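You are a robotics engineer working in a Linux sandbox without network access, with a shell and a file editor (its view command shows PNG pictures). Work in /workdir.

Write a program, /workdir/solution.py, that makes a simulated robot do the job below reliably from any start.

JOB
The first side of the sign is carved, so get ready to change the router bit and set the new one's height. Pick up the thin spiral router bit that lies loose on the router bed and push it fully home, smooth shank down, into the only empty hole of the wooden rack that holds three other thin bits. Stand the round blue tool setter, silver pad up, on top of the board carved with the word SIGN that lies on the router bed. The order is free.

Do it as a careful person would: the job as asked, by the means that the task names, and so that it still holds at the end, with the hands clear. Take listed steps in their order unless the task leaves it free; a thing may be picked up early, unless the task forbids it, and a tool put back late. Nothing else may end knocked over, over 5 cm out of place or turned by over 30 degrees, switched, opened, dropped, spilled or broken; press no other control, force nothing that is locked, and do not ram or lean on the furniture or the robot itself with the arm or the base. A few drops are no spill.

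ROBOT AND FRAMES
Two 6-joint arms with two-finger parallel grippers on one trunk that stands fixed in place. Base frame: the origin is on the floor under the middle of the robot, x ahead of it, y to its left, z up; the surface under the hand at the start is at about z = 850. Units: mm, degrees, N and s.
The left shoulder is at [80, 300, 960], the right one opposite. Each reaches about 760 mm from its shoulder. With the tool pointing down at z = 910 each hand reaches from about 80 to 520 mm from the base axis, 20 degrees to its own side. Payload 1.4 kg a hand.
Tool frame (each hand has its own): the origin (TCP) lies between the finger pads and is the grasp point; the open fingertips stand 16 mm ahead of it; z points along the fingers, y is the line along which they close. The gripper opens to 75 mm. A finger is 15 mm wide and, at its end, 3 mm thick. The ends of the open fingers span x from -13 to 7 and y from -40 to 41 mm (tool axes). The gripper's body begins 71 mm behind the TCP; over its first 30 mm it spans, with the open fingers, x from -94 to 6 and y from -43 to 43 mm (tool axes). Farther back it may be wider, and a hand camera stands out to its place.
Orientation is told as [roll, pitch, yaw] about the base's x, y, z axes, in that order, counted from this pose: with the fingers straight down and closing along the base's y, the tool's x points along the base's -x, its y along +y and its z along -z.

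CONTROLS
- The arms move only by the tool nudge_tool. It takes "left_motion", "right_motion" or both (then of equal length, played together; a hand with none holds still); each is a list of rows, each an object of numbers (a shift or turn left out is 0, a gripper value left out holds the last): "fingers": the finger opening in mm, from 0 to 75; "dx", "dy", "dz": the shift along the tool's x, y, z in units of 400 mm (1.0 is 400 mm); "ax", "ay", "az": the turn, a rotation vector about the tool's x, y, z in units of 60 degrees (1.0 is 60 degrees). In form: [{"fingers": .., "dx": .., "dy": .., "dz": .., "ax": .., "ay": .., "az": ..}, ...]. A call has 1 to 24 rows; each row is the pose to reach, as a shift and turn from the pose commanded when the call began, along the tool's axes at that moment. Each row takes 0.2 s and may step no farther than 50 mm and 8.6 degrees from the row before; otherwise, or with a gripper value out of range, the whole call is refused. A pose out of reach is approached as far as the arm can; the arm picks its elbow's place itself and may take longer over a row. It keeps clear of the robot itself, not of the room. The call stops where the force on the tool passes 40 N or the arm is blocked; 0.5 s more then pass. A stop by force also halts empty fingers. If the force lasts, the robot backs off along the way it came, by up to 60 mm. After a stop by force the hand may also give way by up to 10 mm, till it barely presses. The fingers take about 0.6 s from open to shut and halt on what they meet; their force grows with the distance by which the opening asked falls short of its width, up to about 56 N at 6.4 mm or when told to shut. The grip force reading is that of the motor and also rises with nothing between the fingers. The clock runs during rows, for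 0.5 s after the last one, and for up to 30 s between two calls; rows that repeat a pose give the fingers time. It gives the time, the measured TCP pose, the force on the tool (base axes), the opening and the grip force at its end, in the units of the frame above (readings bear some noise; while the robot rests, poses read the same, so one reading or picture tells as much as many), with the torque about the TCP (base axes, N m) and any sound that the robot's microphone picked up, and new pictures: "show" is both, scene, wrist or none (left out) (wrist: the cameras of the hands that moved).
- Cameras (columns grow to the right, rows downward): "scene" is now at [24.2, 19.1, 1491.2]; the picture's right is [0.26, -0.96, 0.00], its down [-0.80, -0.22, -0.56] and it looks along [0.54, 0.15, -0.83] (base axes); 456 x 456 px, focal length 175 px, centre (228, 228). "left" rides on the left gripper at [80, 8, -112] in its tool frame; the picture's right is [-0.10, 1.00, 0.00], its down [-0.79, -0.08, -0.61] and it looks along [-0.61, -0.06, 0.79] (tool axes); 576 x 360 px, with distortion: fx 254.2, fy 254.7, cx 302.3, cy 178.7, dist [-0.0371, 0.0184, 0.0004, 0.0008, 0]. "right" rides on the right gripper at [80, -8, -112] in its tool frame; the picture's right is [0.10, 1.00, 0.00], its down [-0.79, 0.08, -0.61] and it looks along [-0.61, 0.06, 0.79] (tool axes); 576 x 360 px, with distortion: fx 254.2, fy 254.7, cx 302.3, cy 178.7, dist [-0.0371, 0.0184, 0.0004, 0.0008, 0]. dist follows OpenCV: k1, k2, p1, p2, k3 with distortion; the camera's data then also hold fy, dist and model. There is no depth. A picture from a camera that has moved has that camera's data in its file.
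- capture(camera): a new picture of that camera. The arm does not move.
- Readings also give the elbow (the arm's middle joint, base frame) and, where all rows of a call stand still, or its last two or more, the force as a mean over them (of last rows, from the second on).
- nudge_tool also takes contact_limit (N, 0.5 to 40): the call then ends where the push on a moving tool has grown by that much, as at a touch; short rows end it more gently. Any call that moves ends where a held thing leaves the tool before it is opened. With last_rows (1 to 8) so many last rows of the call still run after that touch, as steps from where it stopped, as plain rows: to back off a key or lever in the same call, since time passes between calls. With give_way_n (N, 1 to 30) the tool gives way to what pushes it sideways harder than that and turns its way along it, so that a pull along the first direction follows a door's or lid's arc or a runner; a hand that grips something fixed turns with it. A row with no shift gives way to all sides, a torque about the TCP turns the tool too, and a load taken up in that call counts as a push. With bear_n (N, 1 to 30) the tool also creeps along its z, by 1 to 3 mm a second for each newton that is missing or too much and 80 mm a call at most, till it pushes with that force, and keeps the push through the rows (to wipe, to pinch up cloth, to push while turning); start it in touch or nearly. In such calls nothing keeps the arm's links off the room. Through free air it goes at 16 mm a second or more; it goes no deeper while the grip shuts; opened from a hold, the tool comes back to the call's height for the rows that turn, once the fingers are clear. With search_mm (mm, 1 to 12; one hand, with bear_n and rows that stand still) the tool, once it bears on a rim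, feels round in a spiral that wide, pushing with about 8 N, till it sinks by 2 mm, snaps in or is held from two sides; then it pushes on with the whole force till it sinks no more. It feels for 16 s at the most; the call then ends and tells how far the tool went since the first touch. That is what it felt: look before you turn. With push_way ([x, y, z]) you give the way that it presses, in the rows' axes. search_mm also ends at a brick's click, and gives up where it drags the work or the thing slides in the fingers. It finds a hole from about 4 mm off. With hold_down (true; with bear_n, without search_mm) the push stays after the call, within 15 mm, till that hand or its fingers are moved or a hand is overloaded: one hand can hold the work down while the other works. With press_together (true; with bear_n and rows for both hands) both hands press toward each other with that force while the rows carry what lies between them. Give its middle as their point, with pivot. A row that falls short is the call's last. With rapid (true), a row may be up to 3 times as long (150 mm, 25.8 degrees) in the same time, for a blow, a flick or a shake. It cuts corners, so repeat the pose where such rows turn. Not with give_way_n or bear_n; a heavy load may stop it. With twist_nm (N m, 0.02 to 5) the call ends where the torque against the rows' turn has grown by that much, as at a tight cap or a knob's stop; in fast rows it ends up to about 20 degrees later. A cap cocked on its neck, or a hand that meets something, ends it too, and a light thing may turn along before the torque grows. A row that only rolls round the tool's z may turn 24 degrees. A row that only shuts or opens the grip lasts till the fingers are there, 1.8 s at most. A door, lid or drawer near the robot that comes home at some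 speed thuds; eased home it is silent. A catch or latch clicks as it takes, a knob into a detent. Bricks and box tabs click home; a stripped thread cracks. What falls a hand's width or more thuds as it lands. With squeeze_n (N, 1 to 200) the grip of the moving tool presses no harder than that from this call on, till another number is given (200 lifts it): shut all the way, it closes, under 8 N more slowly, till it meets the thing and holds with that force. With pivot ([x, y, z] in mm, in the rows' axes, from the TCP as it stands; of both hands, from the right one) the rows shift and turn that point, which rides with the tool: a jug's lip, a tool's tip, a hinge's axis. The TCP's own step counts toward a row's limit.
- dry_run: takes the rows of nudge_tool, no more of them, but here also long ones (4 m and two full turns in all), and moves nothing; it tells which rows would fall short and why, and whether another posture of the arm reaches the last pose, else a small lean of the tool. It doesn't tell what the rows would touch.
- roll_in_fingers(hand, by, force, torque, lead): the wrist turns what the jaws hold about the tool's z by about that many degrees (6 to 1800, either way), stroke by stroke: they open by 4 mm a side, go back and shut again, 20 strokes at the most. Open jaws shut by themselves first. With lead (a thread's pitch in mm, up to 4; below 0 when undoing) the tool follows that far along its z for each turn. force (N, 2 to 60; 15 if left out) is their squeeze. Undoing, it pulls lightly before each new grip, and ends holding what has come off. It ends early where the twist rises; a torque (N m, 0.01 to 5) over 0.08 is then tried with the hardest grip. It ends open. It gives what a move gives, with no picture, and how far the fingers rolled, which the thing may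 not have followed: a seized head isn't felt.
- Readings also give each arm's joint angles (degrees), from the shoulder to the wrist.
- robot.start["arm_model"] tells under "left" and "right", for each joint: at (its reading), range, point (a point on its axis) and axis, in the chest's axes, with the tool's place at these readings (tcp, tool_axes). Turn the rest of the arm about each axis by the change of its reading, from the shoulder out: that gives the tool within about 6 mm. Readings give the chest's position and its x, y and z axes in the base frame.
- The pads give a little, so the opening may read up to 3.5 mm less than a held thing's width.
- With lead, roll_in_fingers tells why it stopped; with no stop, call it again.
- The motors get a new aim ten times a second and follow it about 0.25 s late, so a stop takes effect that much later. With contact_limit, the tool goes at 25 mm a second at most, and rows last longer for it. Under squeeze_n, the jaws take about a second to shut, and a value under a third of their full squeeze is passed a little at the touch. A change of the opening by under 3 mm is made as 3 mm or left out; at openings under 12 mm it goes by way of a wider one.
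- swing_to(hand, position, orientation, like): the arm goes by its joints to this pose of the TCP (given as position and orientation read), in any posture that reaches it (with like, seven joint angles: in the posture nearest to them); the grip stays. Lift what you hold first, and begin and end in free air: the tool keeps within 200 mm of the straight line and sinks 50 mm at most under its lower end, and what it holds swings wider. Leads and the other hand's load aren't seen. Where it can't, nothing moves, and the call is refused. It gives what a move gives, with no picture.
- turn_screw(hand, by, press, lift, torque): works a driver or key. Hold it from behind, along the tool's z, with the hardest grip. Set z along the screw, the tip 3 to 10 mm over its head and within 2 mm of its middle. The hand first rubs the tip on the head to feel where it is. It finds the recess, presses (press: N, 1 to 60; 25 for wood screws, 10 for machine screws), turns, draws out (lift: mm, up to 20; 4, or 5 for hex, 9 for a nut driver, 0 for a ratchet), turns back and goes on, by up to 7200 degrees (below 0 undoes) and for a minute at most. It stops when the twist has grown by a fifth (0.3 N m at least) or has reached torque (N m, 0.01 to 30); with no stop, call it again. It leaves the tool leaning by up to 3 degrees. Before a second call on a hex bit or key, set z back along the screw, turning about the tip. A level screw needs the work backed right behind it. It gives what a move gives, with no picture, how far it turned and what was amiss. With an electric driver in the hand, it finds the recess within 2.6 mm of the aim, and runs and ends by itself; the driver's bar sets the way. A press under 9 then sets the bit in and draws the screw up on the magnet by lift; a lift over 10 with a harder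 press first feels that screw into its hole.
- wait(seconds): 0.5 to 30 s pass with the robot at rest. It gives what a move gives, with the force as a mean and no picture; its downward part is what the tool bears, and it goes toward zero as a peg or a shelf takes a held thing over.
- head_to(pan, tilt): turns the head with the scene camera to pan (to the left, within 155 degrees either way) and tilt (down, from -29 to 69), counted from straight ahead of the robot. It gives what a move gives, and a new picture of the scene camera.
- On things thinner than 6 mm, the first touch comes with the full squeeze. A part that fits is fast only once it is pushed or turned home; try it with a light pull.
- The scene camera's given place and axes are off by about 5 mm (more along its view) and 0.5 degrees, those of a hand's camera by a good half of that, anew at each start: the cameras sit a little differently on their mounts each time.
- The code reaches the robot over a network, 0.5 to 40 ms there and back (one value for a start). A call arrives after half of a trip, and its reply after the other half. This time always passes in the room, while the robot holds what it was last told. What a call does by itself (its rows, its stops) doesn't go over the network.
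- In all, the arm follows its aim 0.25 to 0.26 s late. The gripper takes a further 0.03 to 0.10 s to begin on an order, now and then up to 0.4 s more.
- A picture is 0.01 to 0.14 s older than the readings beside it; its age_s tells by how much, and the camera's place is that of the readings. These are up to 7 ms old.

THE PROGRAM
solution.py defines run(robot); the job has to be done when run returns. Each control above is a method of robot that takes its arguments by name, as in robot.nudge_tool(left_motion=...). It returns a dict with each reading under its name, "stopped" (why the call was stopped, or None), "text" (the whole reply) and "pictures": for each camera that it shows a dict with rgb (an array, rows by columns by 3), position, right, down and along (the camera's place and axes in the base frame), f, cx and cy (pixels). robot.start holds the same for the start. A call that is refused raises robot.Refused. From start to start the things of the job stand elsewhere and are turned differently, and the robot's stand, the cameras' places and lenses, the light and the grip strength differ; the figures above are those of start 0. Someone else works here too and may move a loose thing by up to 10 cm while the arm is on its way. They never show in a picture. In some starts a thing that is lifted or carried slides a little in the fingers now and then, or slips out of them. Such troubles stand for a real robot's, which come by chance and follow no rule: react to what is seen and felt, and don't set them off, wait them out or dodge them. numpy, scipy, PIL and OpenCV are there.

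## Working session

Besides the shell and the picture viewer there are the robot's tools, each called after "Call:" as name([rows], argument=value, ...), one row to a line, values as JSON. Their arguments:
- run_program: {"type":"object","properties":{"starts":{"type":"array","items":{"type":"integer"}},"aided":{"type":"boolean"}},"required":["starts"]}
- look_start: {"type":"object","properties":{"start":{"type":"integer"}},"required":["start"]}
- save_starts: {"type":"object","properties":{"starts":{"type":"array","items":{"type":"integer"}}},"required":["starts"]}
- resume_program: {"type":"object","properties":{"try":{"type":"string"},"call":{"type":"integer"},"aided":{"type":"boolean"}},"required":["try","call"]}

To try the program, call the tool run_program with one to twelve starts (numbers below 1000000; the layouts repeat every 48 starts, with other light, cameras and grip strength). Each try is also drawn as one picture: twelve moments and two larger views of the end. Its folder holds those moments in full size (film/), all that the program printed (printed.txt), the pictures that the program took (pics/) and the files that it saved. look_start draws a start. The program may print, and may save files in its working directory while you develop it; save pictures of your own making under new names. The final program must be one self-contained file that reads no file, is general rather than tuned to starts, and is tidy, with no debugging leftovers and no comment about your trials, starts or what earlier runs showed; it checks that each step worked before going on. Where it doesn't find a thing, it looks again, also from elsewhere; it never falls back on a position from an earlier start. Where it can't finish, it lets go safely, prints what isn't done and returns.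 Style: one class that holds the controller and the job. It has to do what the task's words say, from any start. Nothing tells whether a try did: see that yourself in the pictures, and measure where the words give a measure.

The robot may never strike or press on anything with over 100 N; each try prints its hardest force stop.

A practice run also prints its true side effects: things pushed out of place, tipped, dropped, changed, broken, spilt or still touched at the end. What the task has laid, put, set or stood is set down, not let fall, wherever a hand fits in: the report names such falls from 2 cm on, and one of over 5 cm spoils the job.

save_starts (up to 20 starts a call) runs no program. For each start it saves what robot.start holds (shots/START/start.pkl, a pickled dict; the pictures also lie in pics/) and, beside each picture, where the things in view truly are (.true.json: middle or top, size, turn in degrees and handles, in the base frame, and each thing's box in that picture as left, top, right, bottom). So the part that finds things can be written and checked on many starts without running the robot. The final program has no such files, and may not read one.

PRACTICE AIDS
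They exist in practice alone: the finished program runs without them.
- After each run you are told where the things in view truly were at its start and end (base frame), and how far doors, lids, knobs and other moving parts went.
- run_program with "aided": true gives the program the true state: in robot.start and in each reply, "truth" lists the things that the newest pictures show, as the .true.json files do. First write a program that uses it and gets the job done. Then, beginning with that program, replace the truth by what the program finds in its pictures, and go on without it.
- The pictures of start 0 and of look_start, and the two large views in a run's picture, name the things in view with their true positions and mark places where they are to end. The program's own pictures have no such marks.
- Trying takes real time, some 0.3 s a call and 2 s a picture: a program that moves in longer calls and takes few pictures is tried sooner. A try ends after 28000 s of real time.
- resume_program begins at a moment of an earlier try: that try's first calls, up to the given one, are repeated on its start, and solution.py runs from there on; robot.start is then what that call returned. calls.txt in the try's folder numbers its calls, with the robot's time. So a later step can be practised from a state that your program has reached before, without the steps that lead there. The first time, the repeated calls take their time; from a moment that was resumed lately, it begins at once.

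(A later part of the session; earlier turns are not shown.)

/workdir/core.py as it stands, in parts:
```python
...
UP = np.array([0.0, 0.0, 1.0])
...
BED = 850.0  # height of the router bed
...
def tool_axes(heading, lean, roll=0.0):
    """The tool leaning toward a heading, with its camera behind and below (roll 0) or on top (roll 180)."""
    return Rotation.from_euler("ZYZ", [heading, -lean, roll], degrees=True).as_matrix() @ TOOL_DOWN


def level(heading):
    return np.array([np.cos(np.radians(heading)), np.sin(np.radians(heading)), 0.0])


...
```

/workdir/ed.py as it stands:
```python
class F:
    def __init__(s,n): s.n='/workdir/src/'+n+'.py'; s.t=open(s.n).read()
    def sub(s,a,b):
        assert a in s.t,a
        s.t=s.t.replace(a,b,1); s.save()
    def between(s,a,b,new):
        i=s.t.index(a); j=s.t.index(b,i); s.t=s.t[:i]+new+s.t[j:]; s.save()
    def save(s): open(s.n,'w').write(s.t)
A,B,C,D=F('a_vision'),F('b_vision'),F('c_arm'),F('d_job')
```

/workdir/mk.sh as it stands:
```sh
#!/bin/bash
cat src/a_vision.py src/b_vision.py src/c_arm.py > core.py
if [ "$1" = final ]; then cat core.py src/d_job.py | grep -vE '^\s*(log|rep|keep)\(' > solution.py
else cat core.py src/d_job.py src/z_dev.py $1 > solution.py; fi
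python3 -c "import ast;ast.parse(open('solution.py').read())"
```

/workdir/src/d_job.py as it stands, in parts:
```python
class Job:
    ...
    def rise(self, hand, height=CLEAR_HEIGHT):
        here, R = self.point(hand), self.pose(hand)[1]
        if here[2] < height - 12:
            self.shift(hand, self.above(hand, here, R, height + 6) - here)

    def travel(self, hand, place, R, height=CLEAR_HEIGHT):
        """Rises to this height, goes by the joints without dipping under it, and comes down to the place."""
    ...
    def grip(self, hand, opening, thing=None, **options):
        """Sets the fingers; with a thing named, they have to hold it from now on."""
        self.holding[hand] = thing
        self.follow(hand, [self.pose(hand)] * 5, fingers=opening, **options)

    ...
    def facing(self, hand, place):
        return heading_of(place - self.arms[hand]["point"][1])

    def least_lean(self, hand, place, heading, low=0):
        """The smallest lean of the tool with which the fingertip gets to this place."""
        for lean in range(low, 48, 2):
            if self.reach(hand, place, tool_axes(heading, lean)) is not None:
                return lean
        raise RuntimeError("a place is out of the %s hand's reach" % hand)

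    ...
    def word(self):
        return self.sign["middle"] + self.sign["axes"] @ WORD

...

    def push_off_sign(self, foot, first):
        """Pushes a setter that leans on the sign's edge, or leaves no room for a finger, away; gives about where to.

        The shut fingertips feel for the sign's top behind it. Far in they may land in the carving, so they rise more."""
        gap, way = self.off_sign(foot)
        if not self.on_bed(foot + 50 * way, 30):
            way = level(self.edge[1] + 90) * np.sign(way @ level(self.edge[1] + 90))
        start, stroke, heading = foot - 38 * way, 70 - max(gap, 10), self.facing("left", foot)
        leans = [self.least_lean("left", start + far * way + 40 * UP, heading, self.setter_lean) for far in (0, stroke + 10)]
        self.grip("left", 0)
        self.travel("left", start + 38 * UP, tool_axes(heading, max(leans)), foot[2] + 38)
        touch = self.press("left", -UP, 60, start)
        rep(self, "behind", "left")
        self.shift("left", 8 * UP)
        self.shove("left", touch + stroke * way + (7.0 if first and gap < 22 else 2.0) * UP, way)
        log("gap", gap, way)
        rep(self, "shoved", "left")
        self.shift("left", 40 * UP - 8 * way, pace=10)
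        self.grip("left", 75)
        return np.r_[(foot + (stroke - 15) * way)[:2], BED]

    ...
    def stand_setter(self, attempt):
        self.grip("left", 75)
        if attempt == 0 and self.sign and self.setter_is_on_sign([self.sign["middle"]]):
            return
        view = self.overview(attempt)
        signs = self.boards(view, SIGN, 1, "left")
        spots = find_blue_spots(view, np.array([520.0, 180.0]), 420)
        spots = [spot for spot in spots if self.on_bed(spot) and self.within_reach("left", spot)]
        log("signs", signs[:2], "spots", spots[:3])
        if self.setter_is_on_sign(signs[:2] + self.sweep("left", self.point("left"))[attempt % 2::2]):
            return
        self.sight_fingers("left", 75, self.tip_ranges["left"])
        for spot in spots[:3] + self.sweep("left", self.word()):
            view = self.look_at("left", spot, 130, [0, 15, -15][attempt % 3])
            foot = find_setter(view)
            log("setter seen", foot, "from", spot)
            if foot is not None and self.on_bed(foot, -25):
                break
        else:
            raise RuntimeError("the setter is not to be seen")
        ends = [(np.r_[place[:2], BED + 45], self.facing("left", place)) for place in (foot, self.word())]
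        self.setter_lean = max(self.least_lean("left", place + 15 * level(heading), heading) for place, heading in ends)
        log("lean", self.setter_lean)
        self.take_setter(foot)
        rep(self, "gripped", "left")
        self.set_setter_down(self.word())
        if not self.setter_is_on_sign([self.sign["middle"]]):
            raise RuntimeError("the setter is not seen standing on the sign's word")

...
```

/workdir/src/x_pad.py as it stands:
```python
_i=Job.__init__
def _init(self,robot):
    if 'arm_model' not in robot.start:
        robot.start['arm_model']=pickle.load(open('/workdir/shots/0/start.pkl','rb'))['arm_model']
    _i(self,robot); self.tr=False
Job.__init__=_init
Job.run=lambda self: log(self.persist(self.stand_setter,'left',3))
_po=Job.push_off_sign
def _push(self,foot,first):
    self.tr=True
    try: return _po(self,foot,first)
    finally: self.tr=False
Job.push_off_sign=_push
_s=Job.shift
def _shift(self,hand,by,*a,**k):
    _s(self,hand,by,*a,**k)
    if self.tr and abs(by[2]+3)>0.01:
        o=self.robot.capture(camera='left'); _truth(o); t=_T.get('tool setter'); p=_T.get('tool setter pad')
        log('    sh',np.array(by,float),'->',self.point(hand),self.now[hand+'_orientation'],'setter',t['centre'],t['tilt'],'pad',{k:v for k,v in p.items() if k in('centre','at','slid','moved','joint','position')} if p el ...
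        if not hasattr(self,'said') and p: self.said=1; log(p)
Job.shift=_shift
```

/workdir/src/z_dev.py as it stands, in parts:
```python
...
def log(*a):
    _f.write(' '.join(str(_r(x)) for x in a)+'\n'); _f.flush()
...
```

```bash
cd /workdir && python3 - <<'EOF'
from ed import *
D.sub('''        The shut fingertips feel for the sign's top behind it. Far in they may land in the carving, so they rise more."""''',
'''        The shut fingertips feel for the sign's top behind it. Far in they may land in the carving, so they rise more;
        that high they would run over the setter's pad once it stands on the bed, so they stop at the sign's edge."""''')
D.sub('''        start, stroke, heading = foot - 38 * way, 70 - max(gap, 10), self.facing("left", foot)
''','''        start, heading = foot - 38 * way, self.facing("left", foot)
        height, stroke = (7.0, 35 - gap) if first and gap < 22 else (2.0, 70 - max(gap, 10))
''')
D.sub('''touch + stroke * way + (7.0 if first and gap < 22 else 2.0) * UP, way)''','''touch + stroke * way + height * UP, way)''')
D.sub('''        return np.r_[(foot + (stroke - 15) * way)[:2], BED]''','''        return np.r_[(foot + 0.7 * stroke * way)[:2], BED]''')
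D.sub('''    def push_off_sign(self''','''    def lean_over(self, place, low=0):
        """The smallest lean with which the left hand carries the setter over this place, short of its full stretch."""
        heading = self.facing("left", place)
        return self.least_lean("left", np.r_[place[:2], BED + 45] + 15 * level(heading), heading, low)

    def push_off_sign(self''')
EOF
grep -n "setter_lean" src/d_job.py; grep -n "def take_setter" -A34 src/d_job.py; ls -d runs/*start1010 runs/*start1008 runs/*start1001
```

```text
11:        self.edge = self.sign = self.setter_place = self.setter_lean = None
316:        leans = [self.least_lean("left", start + far * way + 40 * UP, heading, self.setter_lean) for far in (0, stroke + 10)]
334:            R = tool_axes(heading, self.least_lean("left", foot, heading, self.setter_lean))
335:            back = level(heading) * np.interp(self.setter_lean, [0, 15, 40], [6.5, 6.0, 2.0])
363:        self.travel("left", over, tool_axes(heading, self.least_lean("left", over, heading, self.setter_lean)), over[2])
392:        self.setter_lean = max(self.least_lean("left", place + 15 * level(heading), heading) for place, heading in ends)
393:        log("lean", self.setter_lean)
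329:    def take_setter(self, foot):
330-        """Comes down round the setter until the fingers touch, centres them by sight and grips it by its rim."""
331-        sure, pushes = False, 0
332-        for _ in range(9):
333-            heading = self.facing("left", foot)
334-            R = tool_axes(heading, self.least_lean("left", foot, heading, self.setter_lean))
335-            back = level(heading) * np.interp(self.setter_lean, [0, 15, 40], [6.5, 6.0, 2.0])
336-            self.travel("left", foot - back + 38 * UP, R, foot[2] + 38)
337-            seen = find_setter(self.look("left"))
338-            log("over setter", seen, "from", foot)
339-            if seen is None:
340-                break
341-            if np.linalg.norm(seen - foot) > 12:
342-                foot, sure = seen, False
343-                continue
344-            if pushes < 3 and -10 < self.off_sign(seen)[0] < 42:
345-                foot, sure, pushes = self.push_off_sign(seen, pushes == 0), False, pushes + 1
346-                continue
347-            touch = self.press("left", -UP, 60, (foot if sure else seen) - back)
348-            foot, sure = find_setter(self.look("left"), 0.4), True
349-            log("at setter", foot, "touch", touch)
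350-            rep(self, "touch", "left")
351-            if foot is None:
352-                break
353-            off = (foot - back - touch) @ turn(UP * heading)
354-            if abs(off[0]) < 4.5 and abs(off[1]) < 7 and off[2] > -11:
355-                self.setter_place = np.r_[foot[:2], touch[2]]
356-                self.grip("left", 0, "setter", squeeze_n=200)
357-                return
358-        raise RuntimeError("the fingers didn't get round the setter")
359-
360-    def set_setter_down(self, place):
361-        """Lowers the setter till it stands, the hand leaning as it did when it took it, and lets go."""
362-        heading, over = self.facing("left", place), place + 32 * UP
363-        self.travel("left", over, tool_axes(heading, self.least_lean("left", over, heading, self.setter_lean)), over[2])
runs/051_start1001
runs/052_start1008
runs/052_start1010
```

```bash
cd /workdir && python3 - <<'EOF'
from ed import *
D.sub('''            heading = self.facing("left", foot)
            R = tool_axes(heading, self.least_lean("left", foot, heading, self.setter_lean))
''','''            heading, self.setter_lean = self.facing("left", foot), self.lean_over(foot, self.setter_lean)
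            R = tool_axes(heading, self.least_lean("left", foot, heading, self.setter_lean))
''')
D.between('''        ends = [(np.r_[place[:2], BED + 45]''','''        log("lean"''','''        self.setter_lean = self.lean_over(self.word())
''')
EOF
sed -n 368,402p src/d_job.py; ./mk.sh src/x_pad.py; awk '$4=="capture"||$4=="head_to"{print $1,$2,$4}' runs/052_start1010/calls.txt | head -40 | tr '\n' ';'; ls runs/052_start1010/pics/*.png | head -34 | xargs -n1 basename | tr '\n' ' '
```

```text
        self.grip("left", 75)
        self.shift("left", 50 * UP, pace=10)

    def stand_setter(self, attempt):
        self.grip("left", 75)
        if attempt == 0 and self.sign and self.setter_is_on_sign([self.sign["middle"]]):
            return
        view = self.overview(attempt)
        signs = self.boards(view, SIGN, 1, "left")
        spots = find_blue_spots(view, np.array([520.0, 180.0]), 420)
        spots = [spot for spot in spots if self.on_bed(spot) and self.within_reach("left", spot)]
        log("signs", signs[:2], "spots", spots[:3])
        if self.setter_is_on_sign(signs[:2] + self.sweep("left", self.point("left"))[attempt % 2::2]):
            return
        self.sight_fingers("left", 75, self.tip_ranges["left"])
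        for spot in spots[:3] + self.sweep("left", self.word()):
            view = self.look_at("left", spot, 130, [0, 15, -15][attempt % 3])
            foot = find_setter(view)
            log("setter seen", foot, "from", spot)
            if foot is not None and self.on_bed(foot, -25):
                break
        else:
            raise RuntimeError("the setter is not to be seen")
        self.setter_lean = self.lean_over(self.word())
        log("lean", self.setter_lean)
        self.take_setter(foot)
        rep(self, "gripped", "left")
        self.set_setter_down(self.word())
        if not self.setter_is_on_sign([self.sign["middle"]]):
            raise RuntimeError("the setter is not seen standing on the sign's word")

    # The rack

    def hole(self):
        return self.rack["middle"] + SLOTS[self.slot] * self.rack["axes"][:, 0]
8 12.1 head_to;11 15.9 capture;15 22.1 capture;19 25.0 capture;22 27.3 capture;38 41.4 capture;46 55.7 head_to;49 59.4 capture;53 65.5 capture;56 67.7 capture;59 69.7 capture;77 85.8 capture;85 99.7 head_to;88 103.7 capture;92 109.0 capture;95 110.9 capture;139 156.6 capture;171 189.8 capture;174 191.4 capture;193 208.3 capture;217 232.9 capture;221 240.8 head_to;224 248.7 capture;229 256.6 capture;232 259.5 capture;236 263.8 capture;250 275.8 capture;271 294.8 capture;277 302.2 capture;279 306.2 capture;289 316.4 capture;291 319.0 capture;307 335.4 capture;322 350.8 capture;328 363.2 capture;330 365.8 capture;332 367.2 capture;362 394.7 capture;383 415.9 capture;401 434.2 capture;000_left.png 000_right.png 000_scene.png 010_scene.png 013_left.png 018_left.png 023_left.png 026_left.png 045_left.png 055_scene.png 058_left.png 063_left.png 067_left.png 070_left.png 091_left.png 101_scene.png 104_left.png 109_left.png 112_left.png 162_left.png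 198_left.png 201_left.png 221_left.png 248_left.png 252_scene.png 255_right.png 261_right.png 264_right.png 268_right.png 283_right.png 305_right.png 312_right.png 314_right.png 325_right.png 
```

Call:
resume_program(try="runs/058_start1026", call=91, aided=true)

```text
start 1026: the program ran to its end; ended at 285 s after 213 calls; force stops 0; side effects: none; picture: runs/064_start1026/film.png
truly, at the start (base frame, mm): spiral router bit middle [519.0, -230.0, 852.0], turned 90.0 degrees; front bit rack hole top [530.0, -328.0, 854.0], turned 180.0 degrees; tool setter middle [508.0, 56.0, 858.0], turned 76.0 degrees; carved sign middle [473.0, 313.0, 856.0], turned 58.0 degrees; bit rack middle [530.0, -370.0, 860.0], turned 180.0 degrees; tool setter pad middle [508.0, 56.0, 868.0], slid to -0.0 (shut 0.0, open 3.0); pin block middle [705.0, -175.0, 860.0], turned -90.0 degrees; forward jog key middle [670.0, -503.0, 903.0], slid to -0.0 (shut 0.0, open 3.0); collet spanner middle [723.0, -398.0, 852.0], turned 0.0 degrees; left jog key middle [695.0, -476.0, 903.0], slid to -0.0 (shut 0.0, open 3.0); wing nut middle [709.0, 121.0, 876.0], turned -90.0 degrees; hold-down clamp middle [711.0, 121.0, 860.0], turned 91.0 degrees; clamp bolt middle [709.0, 121.0, 863.0], turned -90.0 degrees; down jog key middle [666.0, -558.0, 903.0], slid to -0.0 (shut 0.0, open 3.0); right jog key middle [695.0, -530.0, 903.0], slid to -0.0 (shut 0.0, open 3.0); back jog key middle [720.0, -503.0, 903.0], slid to -0.0 (shut 0.0, open 3.0)
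truly, at the end (base frame, mm): front bit rack hole top [530.0, -328.0, 854.0], turned 180.0 degrees; tool setter middle [487.0, 307.0, 870.0], turned 86.0 degrees; carved sign middle [473.0, 313.0, 856.0], turned 58.0 degrees; tool setter pad middle [487.0, 307.0, 880.0], slid to -0.0 (shut 0.0, open 3.0); fine router bit middle [530.0, -412.0, 873.0], turned 180.0 degrees; ball-nose router bit middle [530.0, -384.0, 873.0], turned 180.0 degrees; hold-down clamp middle [711.0, 121.0, 860.0], turned 91.0 degrees; engraving router bit middle [530.0, -356.0, 873.0], turned 180.0 degrees; bit rack middle [530.0, -370.0, 860.0], turned 180.0 degrees
truly, parts that move: tool setter pad slides from 0 (shut) to 3 (open) mm: -0 at the start, -0 to 2 on the way, -0 at the end; forward jog key slides from 0 (shut) to 3 (open) mm: -0 at the start, -0 to -0 on the way, -0 at the end; left jog key slides from 0 (shut) to 3 (open) mm: -0 at the start, -0 to -0 on the way, -0 at the end; down jog key slides from 0 (shut) to 3 (open) mm: -0 at the start, -0 to -0 on the way, -0 at the end; right jog key slides from 0 (shut) to 3 (open) mm: -0 at the start, -0 to -0 on the way, -0 at the end; back jog key slides from 0 (shut) to 3 (open) mm: -0 at the start, -0 to -0 on the way, -0 at the end
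```

```bash
cd /workdir && grep -vE "^range|<v0|shove \[|frames|'moves'" runs/064_start1026/log.txt | sed -E "s/\{'centre': //; s/\.0,/,/g" | cut -c1-170 | sed -n 1,100p
```

```text
signs [[479.2, 318.9, 862.0], [469.6, 67, 862.0]] spots [[532, 208, 850.0], [716, 112, 850.0]]
sign seen [479.3, 312, 857.5] 0.093 0.947 [0.76, 2.62] from [479.2, 318.9, 862.0]
setter seen [538.3, 198.5, 846.1] from [532, 208, 850.0]
lean 2
over setter [534.2, 202.8, 855.1] from [538.3, 198.5, 846.1]
    sh [0, 0, 22.43] -> [528.1, 199.7, 896.2] [0, -12.8, -12.5] setter [529, 202, 886.0] 19 pad [532, 200, 895.0]}
    sh [0.63, 4.16, 6.91] -> [501, 225, 891.1] [-0.1, -13.7, -11.9] setter [502, 224, 880.0] 12 pad [504, 223, 890.0]}
   press 3.0 [0.2, 0.7, 2.7, 1.2, 1.1, 1.7, 0.8, 0.5, 1.5, 1, 0.2, 0.2]
 [150s] behind ft [502.2, 223.6, 879.3] [0, -15.9, -12.0] w 29.8  setter(506,223,872 yaw86 tilt4 foot862) sign(473,314,856 yaw58 tilt0 foot850)
    sh [0, 0, 8.0] -> [502, 223.2, 879.7] [0, -15.9, -12.0] setter [506, 223, 872.0] 4 pad [506, 223, 879.0]}
    sh [3.4, -2.1, 2.0] -> [502.2, 222.1, 880.6] [-0.1, -15.4, -12.1] setter [506, 223, 872.0] 4 pad [506, 223, 880.0]}
    sh [3.47, -1.98, 2.0] -> [505.4, 221.5, 881.6] [-0.1, -15.2, -12.0] setter [509, 222, 872.0] 4 pad [509, 222, 881.0]}
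    sh [3.37, -2.15, 2.0] -> [508.6, 220.4, 881.8] [-0.2, -15, -11.9] setter [512, 221, 872.0] 4 pad [513, 221, 881.0]}
    sh [3.28, -2.3, 2.0] -> [512.3, 217.5, 881.7] [-0.2, -15, -11.9] setter [516, 218, 872.0] 4 pad [516, 218, 881.0]}
    sh [3.32, -2.24, 2.0] -> [516.3, 214.7, 881.9] [-0.3, -14.9, -11.9] setter [520, 216, 872.0] 4 pad [520, 215, 881.0]}
    sh [3.34, -2.19, 2.0] -> [519.2, 212.4, 883.9] [-0.3, -14.9, -11.9] setter [523, 213, 874.0] 4 pad [523, 212, 883.0]}
    sh [3.47, -1.99, 1.19] -> [523.6, 210.5, 885.5] [-0.3, -14.9, -11.9] setter [527, 211, 875.0] 4 pad [528, 210, 885.0]}
gap 9.128 [0.84, -0.54, 0.0]
 [159s] shoved ft [523.6, 210.5, 885.5] [-0.3, -14.9, -11.9] w 29.8  setter(527,211,875 yaw86 tilt4 foot865) sign(473,314,856 yaw58 tilt0 foot850)
    sh [-6.7, 4.3, 40.0] -> [515.4, 213, 913.6] [-0.4, -13.4, -11.8] setter [519, 213, 902.0] 5 pad [520, 212, 912.0]}
over setter [520.7, 209.9, 859.1] from [549.5, 193.1, 850.0]
over setter [522, 211.2, 859.4] from [520.7, 209.9, 859.1]
    sh [1.02, -1.67, -0.66] -> [488.9, 232.7, 898.0] [0.1, -15.9, -11.1] setter [518, 213, 870.0] 0 pad [518, 213, 880.0]}
   press 3.0 [0, 0.1, 3.9, 3.4, 3.7, 1.5, 3.1, 1.8, 3.9, 0.7, 1.9, 0.6, 0.2, 0.4]
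 [182s] behind ft [491.6, 231, 872.8] [0.2, -18, -11.4] w 0.0  setter(518,213,870 yaw87 tilt0 foot862) sign(473,314,856 yaw58 tilt0 foot850)
    sh [0, 0, 8.0] -> [491.6, 231.5, 873.1] [0.2, -18, -11.4] setter [518, 213, 870.0] 0 pad [518, 213, 880.0]}
    sh [3.35, -2.18, 0.85] -> [489.7, 230.8, 872.0] [0.2, -17, -11.5] setter [519, 213, 870.0] 0 pad [519, 213, 880.0]}
    sh [3.41, -2.09, 1.4] -> [490.3, 230.7, 872.5] [0.1, -16.4, -11.5] setter [519, 213, 870.0] 0 pad [519, 213, 880.0]}
    sh [3.4, -2.1, 1.14] -> [495.3, 228.2, 874.5] [0.2, -16.7, -11.6] setter [520, 212, 870.0] 0 pad [520, 212, 880.0]}
    sh [3.38, -2.13, 0.14] -> [498.6, 226.8, 875.3] [0.1, -16.7, -11.6] setter [521, 212, 870.0] 0 pad [521, 212, 880.0]}
    sh [3.36, -2.17, -0.26] -> [501.8, 225, 875.4] [0.2, -16.6, -11.6] setter [523, 210, 870.0] 0 pad [523, 210, 880.0]}
    sh [3.35, -2.19, -0.31] -> [505.2, 223.1, 876.3] [0.3, -16.7, -11.6] setter [525, 208, 870.0] 3 pad [526, 208, 879.0]}
    sh [3.33, -2.21, -0.76] -> [511.3, 220.2, 878.6] [0.4, -17.4, -11.7] setter [529, 205, 868.0] 17 pad [531, 204, 877.0]}
    sh [3.28, -2.29, -1.9] -> [515.3, 216.9, 875.9] [0.3, -17.5, -11.7] setter [535, 201, 865.0] 17 pad [537, 200, 874.0]}
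    sh [3.31, -2.25, -0.55] -> [518.4, 215.2, 875.3] [0.3, -17.6, -11.7] setter [538, 200, 865.0] 16 pad [540, 199, 874.0]}
    sh [3.28, -2.29, -0.25] -> [522.8, 212.3, 874.7] [0.2, -17.7, -11.7] setter [541, 198, 864.0] 15 pad [543, 196, 874.0]}
    sh [3.27, -2.3, 0.05] -> [524.1, 211.3, 874.9] [0.2, -17.4, -11.6] setter [542, 197, 864.0] 14 pad [544, 196, 873.0]}
    sh [3.28, -2.29, -0.05] -> [526.1, 209.5, 870.1] [0.2, -16.8, -11.6] setter [545, 194, 858.0] 0 pad [545, 194, 868.0]}
    sh [3.31, -2.24, 2.0] -> [531.3, 205.7, 871.7] [0.1, -17.2, -11.6] setter [545, 194, 858.0] 0 pad [545, 194, 868.0]}
    sh [3.36, -2.17, 1.55] -> [534.3, 203.8, 873.9] [0.1, -17.2, -11.6] setter [545, 194, 858.0] 0 pad [545, 194, 868.0]}
    sh [3.35, -2.18, 0.45] -> [537.7, 199.8, 874.8] [0, -17.2, -11.6] setter [545, 194, 858.0] 0 pad [545, 194, 868.0]}
    sh [3.87, -1.03, -0.0] -> [541.6, 198.9, 875.0] [0, -17.2, -11.6] setter [545, 194, 858.0] 0 pad [545, 194, 868.0]}
gap -5.745 [0.84, -0.54, 0.0]
 [202s] shoved ft [541.6, 198.9, 875.0] [0, -17.2, -11.6] w 0.0  setter(545,194,858 yaw80 tilt0 foot850) sign(473,313,856 yaw58 tilt0 foot850)
    sh [-6.7, 4.3, 40.0] -> [532.7, 202.3, 901.4] [0, -15.5, -11.5] setter [545, 194, 858.0] 0 pad [545, 194, 868.0]}
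over setter [549.3, 189, 846.8] from [557.3, 188.6, 850.0]
    sh [-0.17, 3.85, 8.6] -> [518.5, 210.1, 884.2] [0, -18.1, -13.2] setter [545, 194, 858.0] 0 pad [545, 194, 868.0]}
   press 3.0 [2.9, 2.6, 0.2, 3.2, 2.8, 2.6, 4.1, 0.6, 1.9, 1.3, 0.2, 0.2]
 [222s] behind ft [518, 209.5, 861.5] [0.2, -19.1, -13.6] w 0.0  setter(545,194,858 yaw80 tilt0 foot850) sign(473,313,856 yaw58 tilt0 foot850)
    sh [0, 0, 8.0] -> [518, 209.2, 861.7] [0.2, -19.1, -13.6] setter [545, 194, 858.0] 0 pad [545, 194, 868.0]}
    sh [3.38, -2.14, 0.9] -> [520.5, 208.5, 864.7] [0.2, -19.2, -13.6] setter [545, 194, 858.0] 0 pad [545, 194, 868.0]}
    sh [3.34, -2.2, -0.6] -> [522.3, 207.4, 863.3] [0.2, -19, -13.7] setter [545, 194, 858.0] 0 pad [545, 194, 868.0]}
    sh [3.33, -2.21, 0.1] -> [523.7, 206.5, 863.3] [0.2, -18.4, -13.7] setter [547, 193, 858.0] 0 pad [547, 193, 868.0]}
    sh [3.33, -2.22, 0.15] -> [526.6, 205, 863.9] [0.2, -18.4, -13.8] setter [549, 191, 858.0] 0 pad [549, 191, 868.0]}
    sh [3.3, -2.26, -0.15] -> [530.4, 201.8, 863.3] [0.2, -18.3, -13.8] setter [553, 188, 858.0] 0 pad [553, 188, 868.0]}
    sh [3.34, -2.2, 0.15] -> [534.4, 200.2, 864.6] [0.2, -18.4, -13.8] setter [557, 186, 858.0] 0 pad [557, 186, 868.0]}
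    sh [3.26, -2.32, -0.5] -> [537.4, 197.5, 864.0] [0.3, -18.4, -13.8] setter [560, 183, 858.0] 0 pad [560, 183, 868.0]}
    sh [3.31, -2.24, -0.2] -> [540.6, 195.3, 863.7] [0.3, -18.5, -13.8] setter [563, 181, 858.0] 0 pad [563, 181, 868.0]}
    sh [3.32, -2.24, -0.05] -> [544.2, 193.3, 864.1] [0.3, -18.5, -13.8] setter [566, 178, 858.0] 0 pad [566, 178, 868.0]}
    sh [3.24, -2.35, -0.25] -> [547.3, 191.1, 863.5] [0.4, -18.5, -13.8] setter [569, 176, 858.0] 0 pad [569, 176, 868.0]}
    sh [3.24, -2.35, 0.05] -> [550.8, 189.1, 864.1] [0.4, -18.5, -13.8] setter [572, 173, 858.0] 0 pad [572, 173, 868.0]}
    sh [2.71, -2.94, -0.25] -> [553.7, 186.2, 863.8] [0.4, -18.5, -13.8] setter [575, 171, 858.0] 0 pad [575, 171, 868.0]}
gap 29.235 [0.84, -0.54, 0.0]
 [236s] shoved ft [553.7, 186.2, 863.8] [0.4, -18.5, -13.8] w 0.0  setter(575,171,858 yaw74 tilt0 foot850) sign(473,313,856 yaw58 tilt0 foot850)
    sh [-6.7, 4.3, 40.0] -> [548, 189, 890.7] [0.4, -17.6, -13.7] setter [576, 170, 858.0] 0 pad [576, 170, 868.0]}
over setter [578.3, 165.5, 847.5] from [573.3, 173.6, 850.0]
   press 3.0 [5.8, 4.2, 3.5, 1.5, 5.7, 2.3, 3.1, 2.1, 3.9, 5.9, 1.3, 0.1, 3.9, 0.7, 2.1, 0.1, 0.2, -0, 0.5]
at setter [580, 168.6, 847.5] touch [574.8, 166.2, 850.5]
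 [259s] touch ft [574.8, 166.2, 850.5] [-0.4, -24.6, -14.4] w 74.9  setter(576,170,858 yaw74 tilt0 foot850) sign(473,313,856 yaw58 tilt0 foot850)
 [261s] gripped ft [574, 161.3, 849.8] [-1.9, -24.9, -14.1] w 52.8  setter(573,159,858 yaw70 tilt0 foot850) sign(473,313,856 yaw58 tilt0 foot850)
   press 3.0 [0.7, 2, 2.8, 3.1, 2, 1.8, 1, 3.4, 1.3, 3.3, 1.5, 0.6, 1.9, 0.3, -0.0]
aim [485.7, 307.6, 857.5]
 [279s] set down ft [489, 307.9, 862.3] [0.2, -24.4, 1.1] w 52.8  setter(487,307,871 yaw86 tilt2 foot862) sign(473,313,856 yaw58 tilt0 foot850)
sign seen [477.4, 314.3, 861.3] 0.093 0.947 [1.04, 2.88] from [479.3, 312, 857.5]
setter off the middle [-0.31, -4.26, 0.0]
 [285s] checked ft [411.2, 309.7, 996.7] [0, -6.8, 1.6] w 74.9  setter(487,307,870 yaw86 tilt0 foot862) sign(473,313,856 yaw58 tilt0 foot850)
None
```

```bash
cd /workdir && python3 - <<'EOF'
from ed import *
D.sub('''        self.grip("left", 0)
        self.travel("left", start + 38 * UP''','''        self.rise("left", BED + 70)
        self.grip("left", 0)
        self.travel("left", start + 38 * UP''')
EOF
./mk.sh src/x_pad.py; grep -n 'self.grip("right", 0)\|self.grip("left", 0)' src/d_job.py
```

```text
318:        self.grip("left", 0)
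492:        self.grip("right", 0)
509:        self.grip("right", 0)
827:                self.grip("right", 0)
```

Call:
resume_program(try="runs/058_start1026", call=91, aided=true)

```text
start 1026: the program ran to its end; ended at 286 s after 190 calls; force stops 0; side effects: none; picture: runs/065_start1026/film.png
truly, at the start (base frame, mm): spiral router bit middle [519.0, -230.0, 852.0], turned 90.0 degrees; front bit rack hole top [530.0, -328.0, 854.0], turned 180.0 degrees; tool setter middle [508.0, 56.0, 858.0], turned 76.0 degrees; carved sign middle [473.0, 313.0, 856.0], turned 58.0 degrees; bit rack middle [530.0, -370.0, 860.0], turned 180.0 degrees; tool setter pad middle [508.0, 56.0, 868.0], slid to -0.0 (shut 0.0, open 3.0); pin block middle [705.0, -175.0, 860.0], turned -90.0 degrees; forward jog key middle [670.0, -503.0, 903.0], slid to -0.0 (shut 0.0, open 3.0); collet spanner middle [723.0, -398.0, 852.0], turned 0.0 degrees; left jog key middle [695.0, -476.0, 903.0], slid to -0.0 (shut 0.0, open 3.0); wing nut middle [709.0, 121.0, 876.0], turned -90.0 degrees; hold-down clamp middle [711.0, 121.0, 860.0], turned 91.0 degrees; clamp bolt middle [709.0, 121.0, 863.0], turned -90.0 degrees; down jog key middle [666.0, -558.0, 903.0], slid to -0.0 (shut 0.0, open 3.0); right jog key middle [695.0, -530.0, 903.0], slid to -0.0 (shut 0.0, open 3.0); back jog key middle [720.0, -503.0, 903.0], slid to -0.0 (shut 0.0, open 3.0)
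truly, at the end (base frame, mm): front bit rack hole top [530.0, -328.0, 854.0], turned 180.0 degrees; tool setter middle [483.0, 307.0, 870.0], turned 97.0 degrees; carved sign middle [473.0, 313.0, 856.0], turned 58.0 degrees; tool setter pad middle [483.0, 307.0, 880.0], slid to -0.0 (shut 0.0, open 3.0); fine router bit middle [530.0, -412.0, 873.0], turned 180.0 degrees; wing nut middle [709.0, 121.0, 876.0], turned -90.0 degrees; ball-nose router bit middle [530.0, -384.0, 873.0], turned 180.0 degrees; hold-down clamp middle [711.0, 121.0, 860.0], turned 91.0 degrees; engraving router bit middle [530.0, -356.0, 873.0], turned 180.0 degrees; bit rack middle [530.0, -370.0, 860.0], turned 180.0 degrees
truly, parts that move: tool setter pad slides from 0 (shut) to 3 (open) mm: -0 at the start, -0 to -0 on the way, -0 at the end; forward jog key slides from 0 (shut) to 3 (open) mm: -0 at the start, -0 to -0 on the way, -0 at the end; left jog key slides from 0 (shut) to 3 (open) mm: -0 at the start, -0 to -0 on the way, -0 at the end; down jog key slides from 0 (shut) to 3 (open) mm: -0 at the start, -0 to -0 on the way, -0 at the end; right jog key slides from 0 (shut) to 3 (open) mm: -0 at the start, -0 to -0 on the way, -0 at the end; back jog key slides from 0 (shut) to 3 (open) mm: -0 at the start, -0 to -0 on the way, -0 at the end
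```

Call:
resume_program(try="runs/052_start1010", call=84, aided=true)

```text
start 1010: the program ran to its end; ended at 252 s after 185 calls; force stops 0; side effects: none; picture: runs/066_start1010/film.png
truly, at the start (base frame, mm): spiral router bit middle [469.0, -180.0, 852.0], turned 90.0 degrees; front bit rack hole top [480.0, -278.0, 854.0], turned 180.0 degrees; tool setter middle [465.0, 67.0, 858.0], turned 118.0 degrees; carved sign middle [412.0, 303.0, 856.0], turned 110.0 degrees; engraving router bit middle [480.0, -306.0, 873.0], turned 180.0 degrees; bit rack middle [480.0, -320.0, 860.0], turned 180.0 degrees; ball-nose router bit middle [480.0, -334.0, 873.0], turned 180.0 degrees; tool setter pad middle [465.0, 67.0, 868.0], slid to -0.0 (shut 0.0, open 3.0); forward jog key middle [620.0, -453.0, 903.0], slid to -0.0 (shut 0.0, open 3.0); locating pin middle [610.0, -125.0, 876.0], turned -90.0 degrees; collet spanner middle [673.0, -348.0, 852.0], turned 0.0 degrees; wing nut middle [659.0, 171.0, 876.0], turned -90.0 degrees; hold-down clamp middle [661.0, 171.0, 860.0], turned 91.0 degrees; locating pin middle [640.0, -125.0, 876.0], turned -90.0 degrees; down jog key middle [616.0, -508.0, 903.0], slid to -0.0 (shut 0.0, open 3.0); right jog key middle [645.0, -480.0, 903.0], slid to -0.0 (shut 0.0, open 3.0)
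truly, at the end (base frame, mm): front bit rack hole top [480.0, -278.0, 854.0], turned 180.0 degrees; tool setter middle [421.0, 314.0, 870.0], turned 137.0 degrees; carved sign middle [412.0, 303.0, 856.0], turned 110.0 degrees; tool setter pad middle [421.0, 314.0, 880.0], slid to -0.0 (shut 0.0, open 3.0); fine router bit middle [480.0, -362.0, 873.0], turned 180.0 degrees; ball-nose router bit middle [480.0, -334.0, 873.0], turned 180.0 degrees; bit rack middle [480.0, -320.0, 860.0], turned 180.0 degrees; engraving router bit middle [480.0, -306.0, 873.0], turned 180.0 degrees; wing nut middle [659.0, 171.0, 876.0], turned -90.0 degrees; hold-down clamp middle [661.0, 171.0, 860.0], turned 91.0 degrees; down jog key middle [616.0, -508.0, 903.0], slid to -0.0 (shut 0.0, open 3.0); forward jog key middle [620.0, -453.0, 903.0], slid to -0.0 (shut 0.0, open 3.0)
truly, parts that move: tool setter pad slides from 0 (shut) to 3 (open) mm: -0 at the start, -0 to 1.1 on the way, -0 at the end; forward jog key slides from 0 (shut) to 3 (open) mm: -0 at the start, -0 to -0 on the way, -0 at the end; down jog key slides from 0 (shut) to 3 (open) mm: -0 at the start, -0 to -0 on the way, -0 at the end; right jog key slides from 0 (shut) to 3 (open) mm: -0 at the start, -0 to -0 on the way, -0 at the end; program dial turns from 0 (shut) to 180 (open) degrees: 180 at the start, 180 to 180 on the way, 180 at the end
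```

```bash
cd /workdir && for r in 065_start1026 066_start1010; do echo == $r; grep -vE "^range|<v0|shove \[|frames|'moves'|sign seen|^signs" runs/$r/log.txt | sed -E "s/\{'centre': //; s/\.0,/,/g; s/sh \[[^]]*\] ->//; s/\] \[[-0-9., ]*\] setter/] setter/" | cut -c1-150 | awk '/ pad /{n++; if(n%2) next} {print}' | head -60; done
```

```text
== 065_start1026
setter seen [539.6, 198.2, 845.3] from [532, 208, 850.0]
lean 2
over setter [533.8, 202.9, 854.5] from [539.6, 198.2, 845.3]
     [501.4, 224.1, 891.2] setter [533, 205, 866.0] 19 pad [536, 204, 875.0]}
   press 3.0 [1, 1.9, 3, 0.5, 2.3, 3.5, 1.8, 2.1, 4.7, 4.4, -0.2, 1.6, 0.7]
 [151s] behind ft [502.4, 223, 863.9] [-0.2, -14.7, -12.3] w 0.0  setter(536,203,865 yaw84 tilt17 foot847) sign(473,313,856 yaw58 tilt0 foot850)
     [505.1, 222.1, 871.0] setter [537, 203, 865.0] 17 pad [539, 202, 874.0]}
     [512.3, 219.6, 871.3] setter [541, 201, 865.0] 15 pad [543, 200, 874.0]}
     [517.7, 214.7, 871.9] setter [545, 198, 864.0] 14 pad [547, 197, 873.0]}
     [525.6, 208.1, 870.0] setter [546, 197, 858.0] 0 pad [546, 197, 868.0]}
gap 8.776 [0.84, -0.54, 0.0]
 [160s] shoved ft [525.6, 208.1, 870.0] [-0.3, -14.9, -12.3] w 0.0  setter(546,197,858 yaw85 tilt0 foot850) sign(473,313,856 yaw58 tilt0 foot850)
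over setter [550.4, 192.5, 846.2] from [549.2, 193, 850.0]
     [544.3, 194.2, 924.3] setter [546, 197, 858.0] 0 pad [546, 197, 868.0]}
   press 3.0 [0.1, -0.2, -0.1, 4, 2.9, 4.6, 3.3, 0, 2.5, 0.3, 0.6, 0.0]
 [181s] behind ft [519.7, 212.1, 862.0] [0, -17.1, -12.8] w 0.0  setter(546,197,858 yaw85 tilt0 foot850) sign(473,313,856 yaw58 tilt0 foot850)
     [519.7, 212.7, 862.5] setter [546, 197, 858.0] 0 pad [546, 197, 868.0]}
     [522.5, 210.5, 863.5] setter [546, 197, 858.0] 0 pad [546, 197, 868.0]}
     [528.1, 207.8, 863.9] setter [551, 194, 858.0] 0 pad [551, 194, 868.0]}
     [534.6, 203.1, 864.1] setter [558, 189, 858.0] 0 pad [558, 189, 868.0]}
     [541.5, 198.8, 864.4] setter [565, 185, 858.0] 0 pad [565, 185, 868.0]}
     [548.5, 194.3, 864.4] setter [572, 180, 858.0] 0 pad [572, 180, 868.0]}
     [555.3, 189.5, 864.0] setter [578, 175, 858.0] 0 pad [578, 175, 868.0]}
gap 28.389 [0.84, -0.54, 0.0]
 [196s] shoved ft [555.3, 189.5, 864.0] [0, -16.4, -12.9] w 0.0  setter(578,175,858 yaw78 tilt0 foot850) sign(473,313,856 yaw58 tilt0 foot850)
over setter [581.1, 170.2, 848.0] from [574.9, 176.8, 850.0]
   press 3.0 [-6.8, 0.4, 0.8, 2.7, 3.3, 4.2, 1.2, 6.5, 2.7, 3.6, 2.9, -0.2, 4.7, 3.4, 2.3, 2.7, 1.9, 0.1, 0.2, 0.2, 0.2]
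at setter [582.3, 171.9, 847.6] touch [576.6, 171.1, 850.8]
 [220s] touch ft [576.6, 171.1, 850.8] [-0.2, -23.5, -14.1] w 74.9  setter(578,174,858 yaw78 tilt0 foot850) sign(473,313,856 yaw58 tilt0 foot850)
 [222s] gripped ft [577.1, 168.9, 850.5] [-0.5, -24.1, -14.2] w 53.0  setter(577,168,858 yaw78 tilt0 foot850) sign(473,313,856 yaw58 tilt0 foot850)
TROUBLE the left arm stopped: stopped in row 3 (left hand): the held thing left the tool; the commanded pose is now the measured one
 [224s] trouble ft [573.8, 169.6, 877.3] [-0.4, -22.5, -14.3] w 0.0  setter(573,170,858 yaw79 tilt0 foot850) sign(473,313,856 yaw58 tilt0 foot850)
setter seen [577.8, 164.3, 840.9] from [564, 168, 850.0]
lean 2
over setter [577.6, 168.7, 848.3] from [577.8, 164.3, 840.9]
   press 3.0 [2, 5.4, 2.2, 3.8, 2.4, 1.5, 4.1, 1.4, 1.7, 2.5, 0.2, 0.1, 0.2, -0.0]
at setter [578, 169.3, 848.7] touch [573.1, 169.8, 851.6]
 [259s] touch ft [573.1, 169.8, 851.6] [-0.2, -24.7, -15.5] w 74.9  setter(573,170,858 yaw79 tilt0 foot850) sign(473,313,856 yaw58 tilt0 foot850)
 [261s] gripped ft [573.7, 167.5, 850.5] [-0.9, -25.1, -15.4] w 52.8  setter(573,165,858 yaw80 tilt0 foot850) sign(473,313,856 yaw58 tilt0 foot850)
   press 3.0 [2, 3, 3.8, 1.7, 2, 2.9, 0.7, 2, 1.9, 2.1, 1.5, 2.4, 2.3, 0.7, 0.1, 0.2]
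aim [483.8, 307.5, 861.4]
 [280s] set down ft [484.6, 307.7, 862.2] [0, -25.4, 1.2] w 52.8  setter(483,307,870 yaw97 tilt1 foot862) sign(473,313,856 yaw58 tilt0 foot850)
setter off the middle [-2.39, -1.09, 0.0]
 [286s] checked ft [408.6, 309.3, 998.0] [0, -6.4, 1.6] w 74.9  setter(483,307,870 yaw97 tilt0 foot862) sign(473,313,856 yaw58 tilt0 foot850)
None
== 066_start1010
setter off the middle [-100, -29.2, 0.0]
 [105s] checked ft [356.4, 298.8, 994.3] [0, -2.5, -0.3] w 74.9  setter(484,227,870 yaw132 tilt0 foot862) sign(412,303,856 yaw110 tilt0 foot850)
setter seen [494.6, 223, 860.2] from [492, 220, 850.0]
lean 0
over setter [488.5, 225.4, 860.3] from [494.6, 223, 860.2]
     [474, 261.1, 897.3] setter [484, 227, 870.0] 0 pad [484, 227, 880.0]}
   press 3.0 [0.6, 0.3, 6.9, 3.4, 1.5, 4, 2.5, 2.4, 3.5, 1.2, 4.4, 1.2, 4.3, 1.3, 1.5, 0.3, 0, 0.3, 0.0]
 [140s] behind ft [476.2, 260.4, 857.5] [0.2, -5.8, -10.7] w 0.0  setter(484,227,870 yaw132 tilt0 foot862) sign(412,303,856 yaw110 tilt0 foot850)
     [474.9, 258.6, 859.0] setter [484, 227, 870.0] 0 pad [484, 227, 880.0]}
     [477.3, 253.9, 862.3] setter [484, 225, 870.0] 0 pad [484, 225, 880.0]}
     [480.8, 247.2, 864.6] setter [483, 220, 870.0] 0 pad [483, 220, 880.0]}
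     [484.6, 240, 863.9] setter [483, 214, 870.0] 0 pad [483, 214, 880.0]}
     [486.2, 230.4, 863.0] setter [486, 202, 867.0] 21 pad [487, 199, 876.0]}
     [489.9, 224.2, 865.9] setter [486, 199, 866.0] 19 pad [487, 196, 875.0]}
gap -5.239 [0.35, -0.94, 0.0]
 [154s] shoved ft [491.8, 220, 864.7] [0.4, -5.4, -10.8] w 0.0  setter(486,196,865 yaw124 tilt17 foot848) sign(412,303,856 yaw110 tilt0 foot850)
     [488.2, 224.1, 899.9] setter [486, 196, 865.0] 17 pad [487, 193, 874.0]}
over setter [495.2, 191.4, 847.3] from [498.4, 199, 850.0]
     [481.4, 227.3, 881.5] setter [486, 196, 865.0] 17 pad [487, 193, 874.0]}
   press 3.0 [2.8, 0.5, 3.8, 3.5, 1.7, 3, 1.7, 1.9, 0.3, 0.2, 0.1]
 [175s] behind ft [482.1, 226.6, 862.0] [0.1, -6.6, -14.6] w 0.0  setter(486,196,865 yaw124 tilt17 foot848) sign(412,303,856 yaw110 tilt0 foot850)
     [483.2, 225.2, 865.5] setter [486, 196, 865.0] 17 pad [487, 193, 874.0]}
     [486.6, 219.4, 864.2] setter [486, 194, 865.0] 16 pad [487, 191, 874.0]}
     [488.8, 211.7, 864.2] setter [486, 187, 864.0] 14 pad [487, 185, 873.0]}
     [492, 202.9, 864.4] setter [487, 183, 858.0] 0 pad [487, 183, 868.0]}
     [495.3, 198.1, 864.7] setter [486, 181, 858.0] 0 pad [486, 181, 868.0]}
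     [496.3, 191.1, 864.5] setter [484, 175, 858.0] 0 pad [484, 175, 868.0]}
gap 28.899 [0.35, -0.94, 0.0]
 [190s] shoved ft [497.5, 187.4, 865.0] [0.7, -7.2, -14.7] w 0.0  setter(484,173,858 yaw117 tilt0 foot850) sign(412,303,856 yaw110 tilt0 foot850)
     [493.9, 190.1, 900.9] setter [484, 173, 858.0] 0 pad [484, 173, 868.0]}
over setter [487.6, 166.9, 849.5] from [505.4, 164.5, 850.0]
over setter [488.6, 166.7, 849.1] from [487.6, 166.9, 849.5]
   press 3.0 [1.7, 3.6, 3.2, 1.4, 5.2, 0.4, 2.9, 3, 3.2, 3.6, 3.8, 1.3, 1.3, 1.3, 0.2, 0.2, 0.4]
at setter [485.3, 169, 850.5] touch [483.5, 168.7, 851.6]
 [213s] touch ft [483.5, 168.7, 851.6] [-0.3, -9.7, -18.2] w 74.9  setter(484,173,858 yaw117 tilt0 foot850) sign(412,303,856 yaw110 tilt0 foot850)
over setter [487, 167.3, 850.4] from [485.3, 169, 850.5]
   press 3.0 [2, 2.4, 4.6, 5.7, 0.5, 0.3, 4.5, 2.2, 3.8, 0.5, 1.9, 0.2, 0.5, 0.5, 0.3]
at setter [486, 169.6, 850.1] touch [480.3, 171.7, 860.6]
 [230s] touch ft [480.3, 171.7, 860.6] [0.9, -9.5, -18.0] w 74.9  setter(484,173,858 yaw117 tilt0 foot850) sign(412,303,856 yaw110 tilt0 foot850)
 [232s] gripped ft [479.7, 170.9, 857.3] [0.4, -9.3, -18.0] w 52.5  setter(484,174,858 yaw117 tilt0 foot850) sign(412,303,856 yaw110 tilt0 foot850)
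   press 3.0 [1.6, 3.3, 3.4, 2.4, 2.3, 1.8, 3.9, 1.5, 2.4, 1.2, 0.2, 0.2]
aim [417.8, 314.7, 864.2]
 [246s] set down ft [418.1, 315.3, 870.3] [-0.2, -8.9, 2.8] w 52.5  setter(421,314,870 yaw137 tilt1 foot862) sign(412,303,856 yaw110 tilt0 foot850)
setter off the middle [3.95, -2.51, 0.0]
 [252s] checked ft [351.7, 307.9, 1002.4] [-0.1, -3.5, 1.7] w 74.9  setter(421,314,870 yaw137 tilt0 foot862) sign(412,303,856 yaw110 tilt0 foot850)
None
```

```bash
cd /workdir && ./mk.sh final && awk 'length>125' solution.py | wc -l; grep -nE "\blog\(|open\(|truth|rep\(|keep\(" solution.py | grep -v np.log; cp solution.py old/final_4.py; diff old/final_3.py old/final_4.py; python3 -m pyflakes solution.py 2>&1 | head; python3 -c "import solution"
```

```text
0
715c715
<             if len(trail) > window and trail[-1] - trail[-1 - window] < 0.25 * lag:
---
>             if len(trail) > window and trail[-1] - trail[-1 - window] < max(0.25 * lag, 0.4 * self.jerk):
887a888,892
>     def lean_over(self, place, low=0):
>         """The smallest lean with which the left hand carries the setter over this place, short of its full stretch."""
>         heading = self.facing("left", place)
>         return self.least_lean("left", np.r_[place[:2], BED + 45] + 15 * level(heading), heading, low)
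> 
891c896,897
<         The shut fingertips feel for the sign's top behind it. Far in they may land in the carving, so they rise more."""
---
>         The shut fingertips feel for the sign's top behind it. Far in they may land in the carving, so they rise more;
>         that high they would run over the setter's pad once it stands on the bed, so they stop at the sign's edge."""
895c901,902
<         start, stroke, heading = foot - 38 * way, 70 - max(gap, 10), self.facing("left", foot)
---
>         start, heading = foot - 38 * way, self.facing("left", foot)
>         height, stroke = (7.0, 35 - gap) if first and gap < 22 else (2.0, 70 - max(gap, 10))
896a904
>         self.rise("left", BED + 70)
901c909
<         self.shove("left", touch + stroke * way + (7.0 if first and gap < 22 else 2.0) * UP, way)
---
>         self.shove("left", touch + stroke * way + height * UP, way)
904c912
<         return np.r_[(foot + (stroke - 15) * way)[:2], BED]
---
>         return np.r_[(foot + 0.7 * stroke * way)[:2], BED]
910c918
<             heading = self.facing("left", foot)
---
>             heading, self.setter_lean = self.facing("left", foot), self.lean_over(foot, self.setter_lean)
961,962c969
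<         ends = [(np.r_[place[:2], BED + 45], self.facing("left", place)) for place in (foot, self.word())]
<         self.setter_lean = max(self.least_lean("left", place + 15 * level(heading), heading) for place, heading in ends)
---
>         self.setter_lean = self.lean_over(self.word())
python3.13: No module named pyflakes
```

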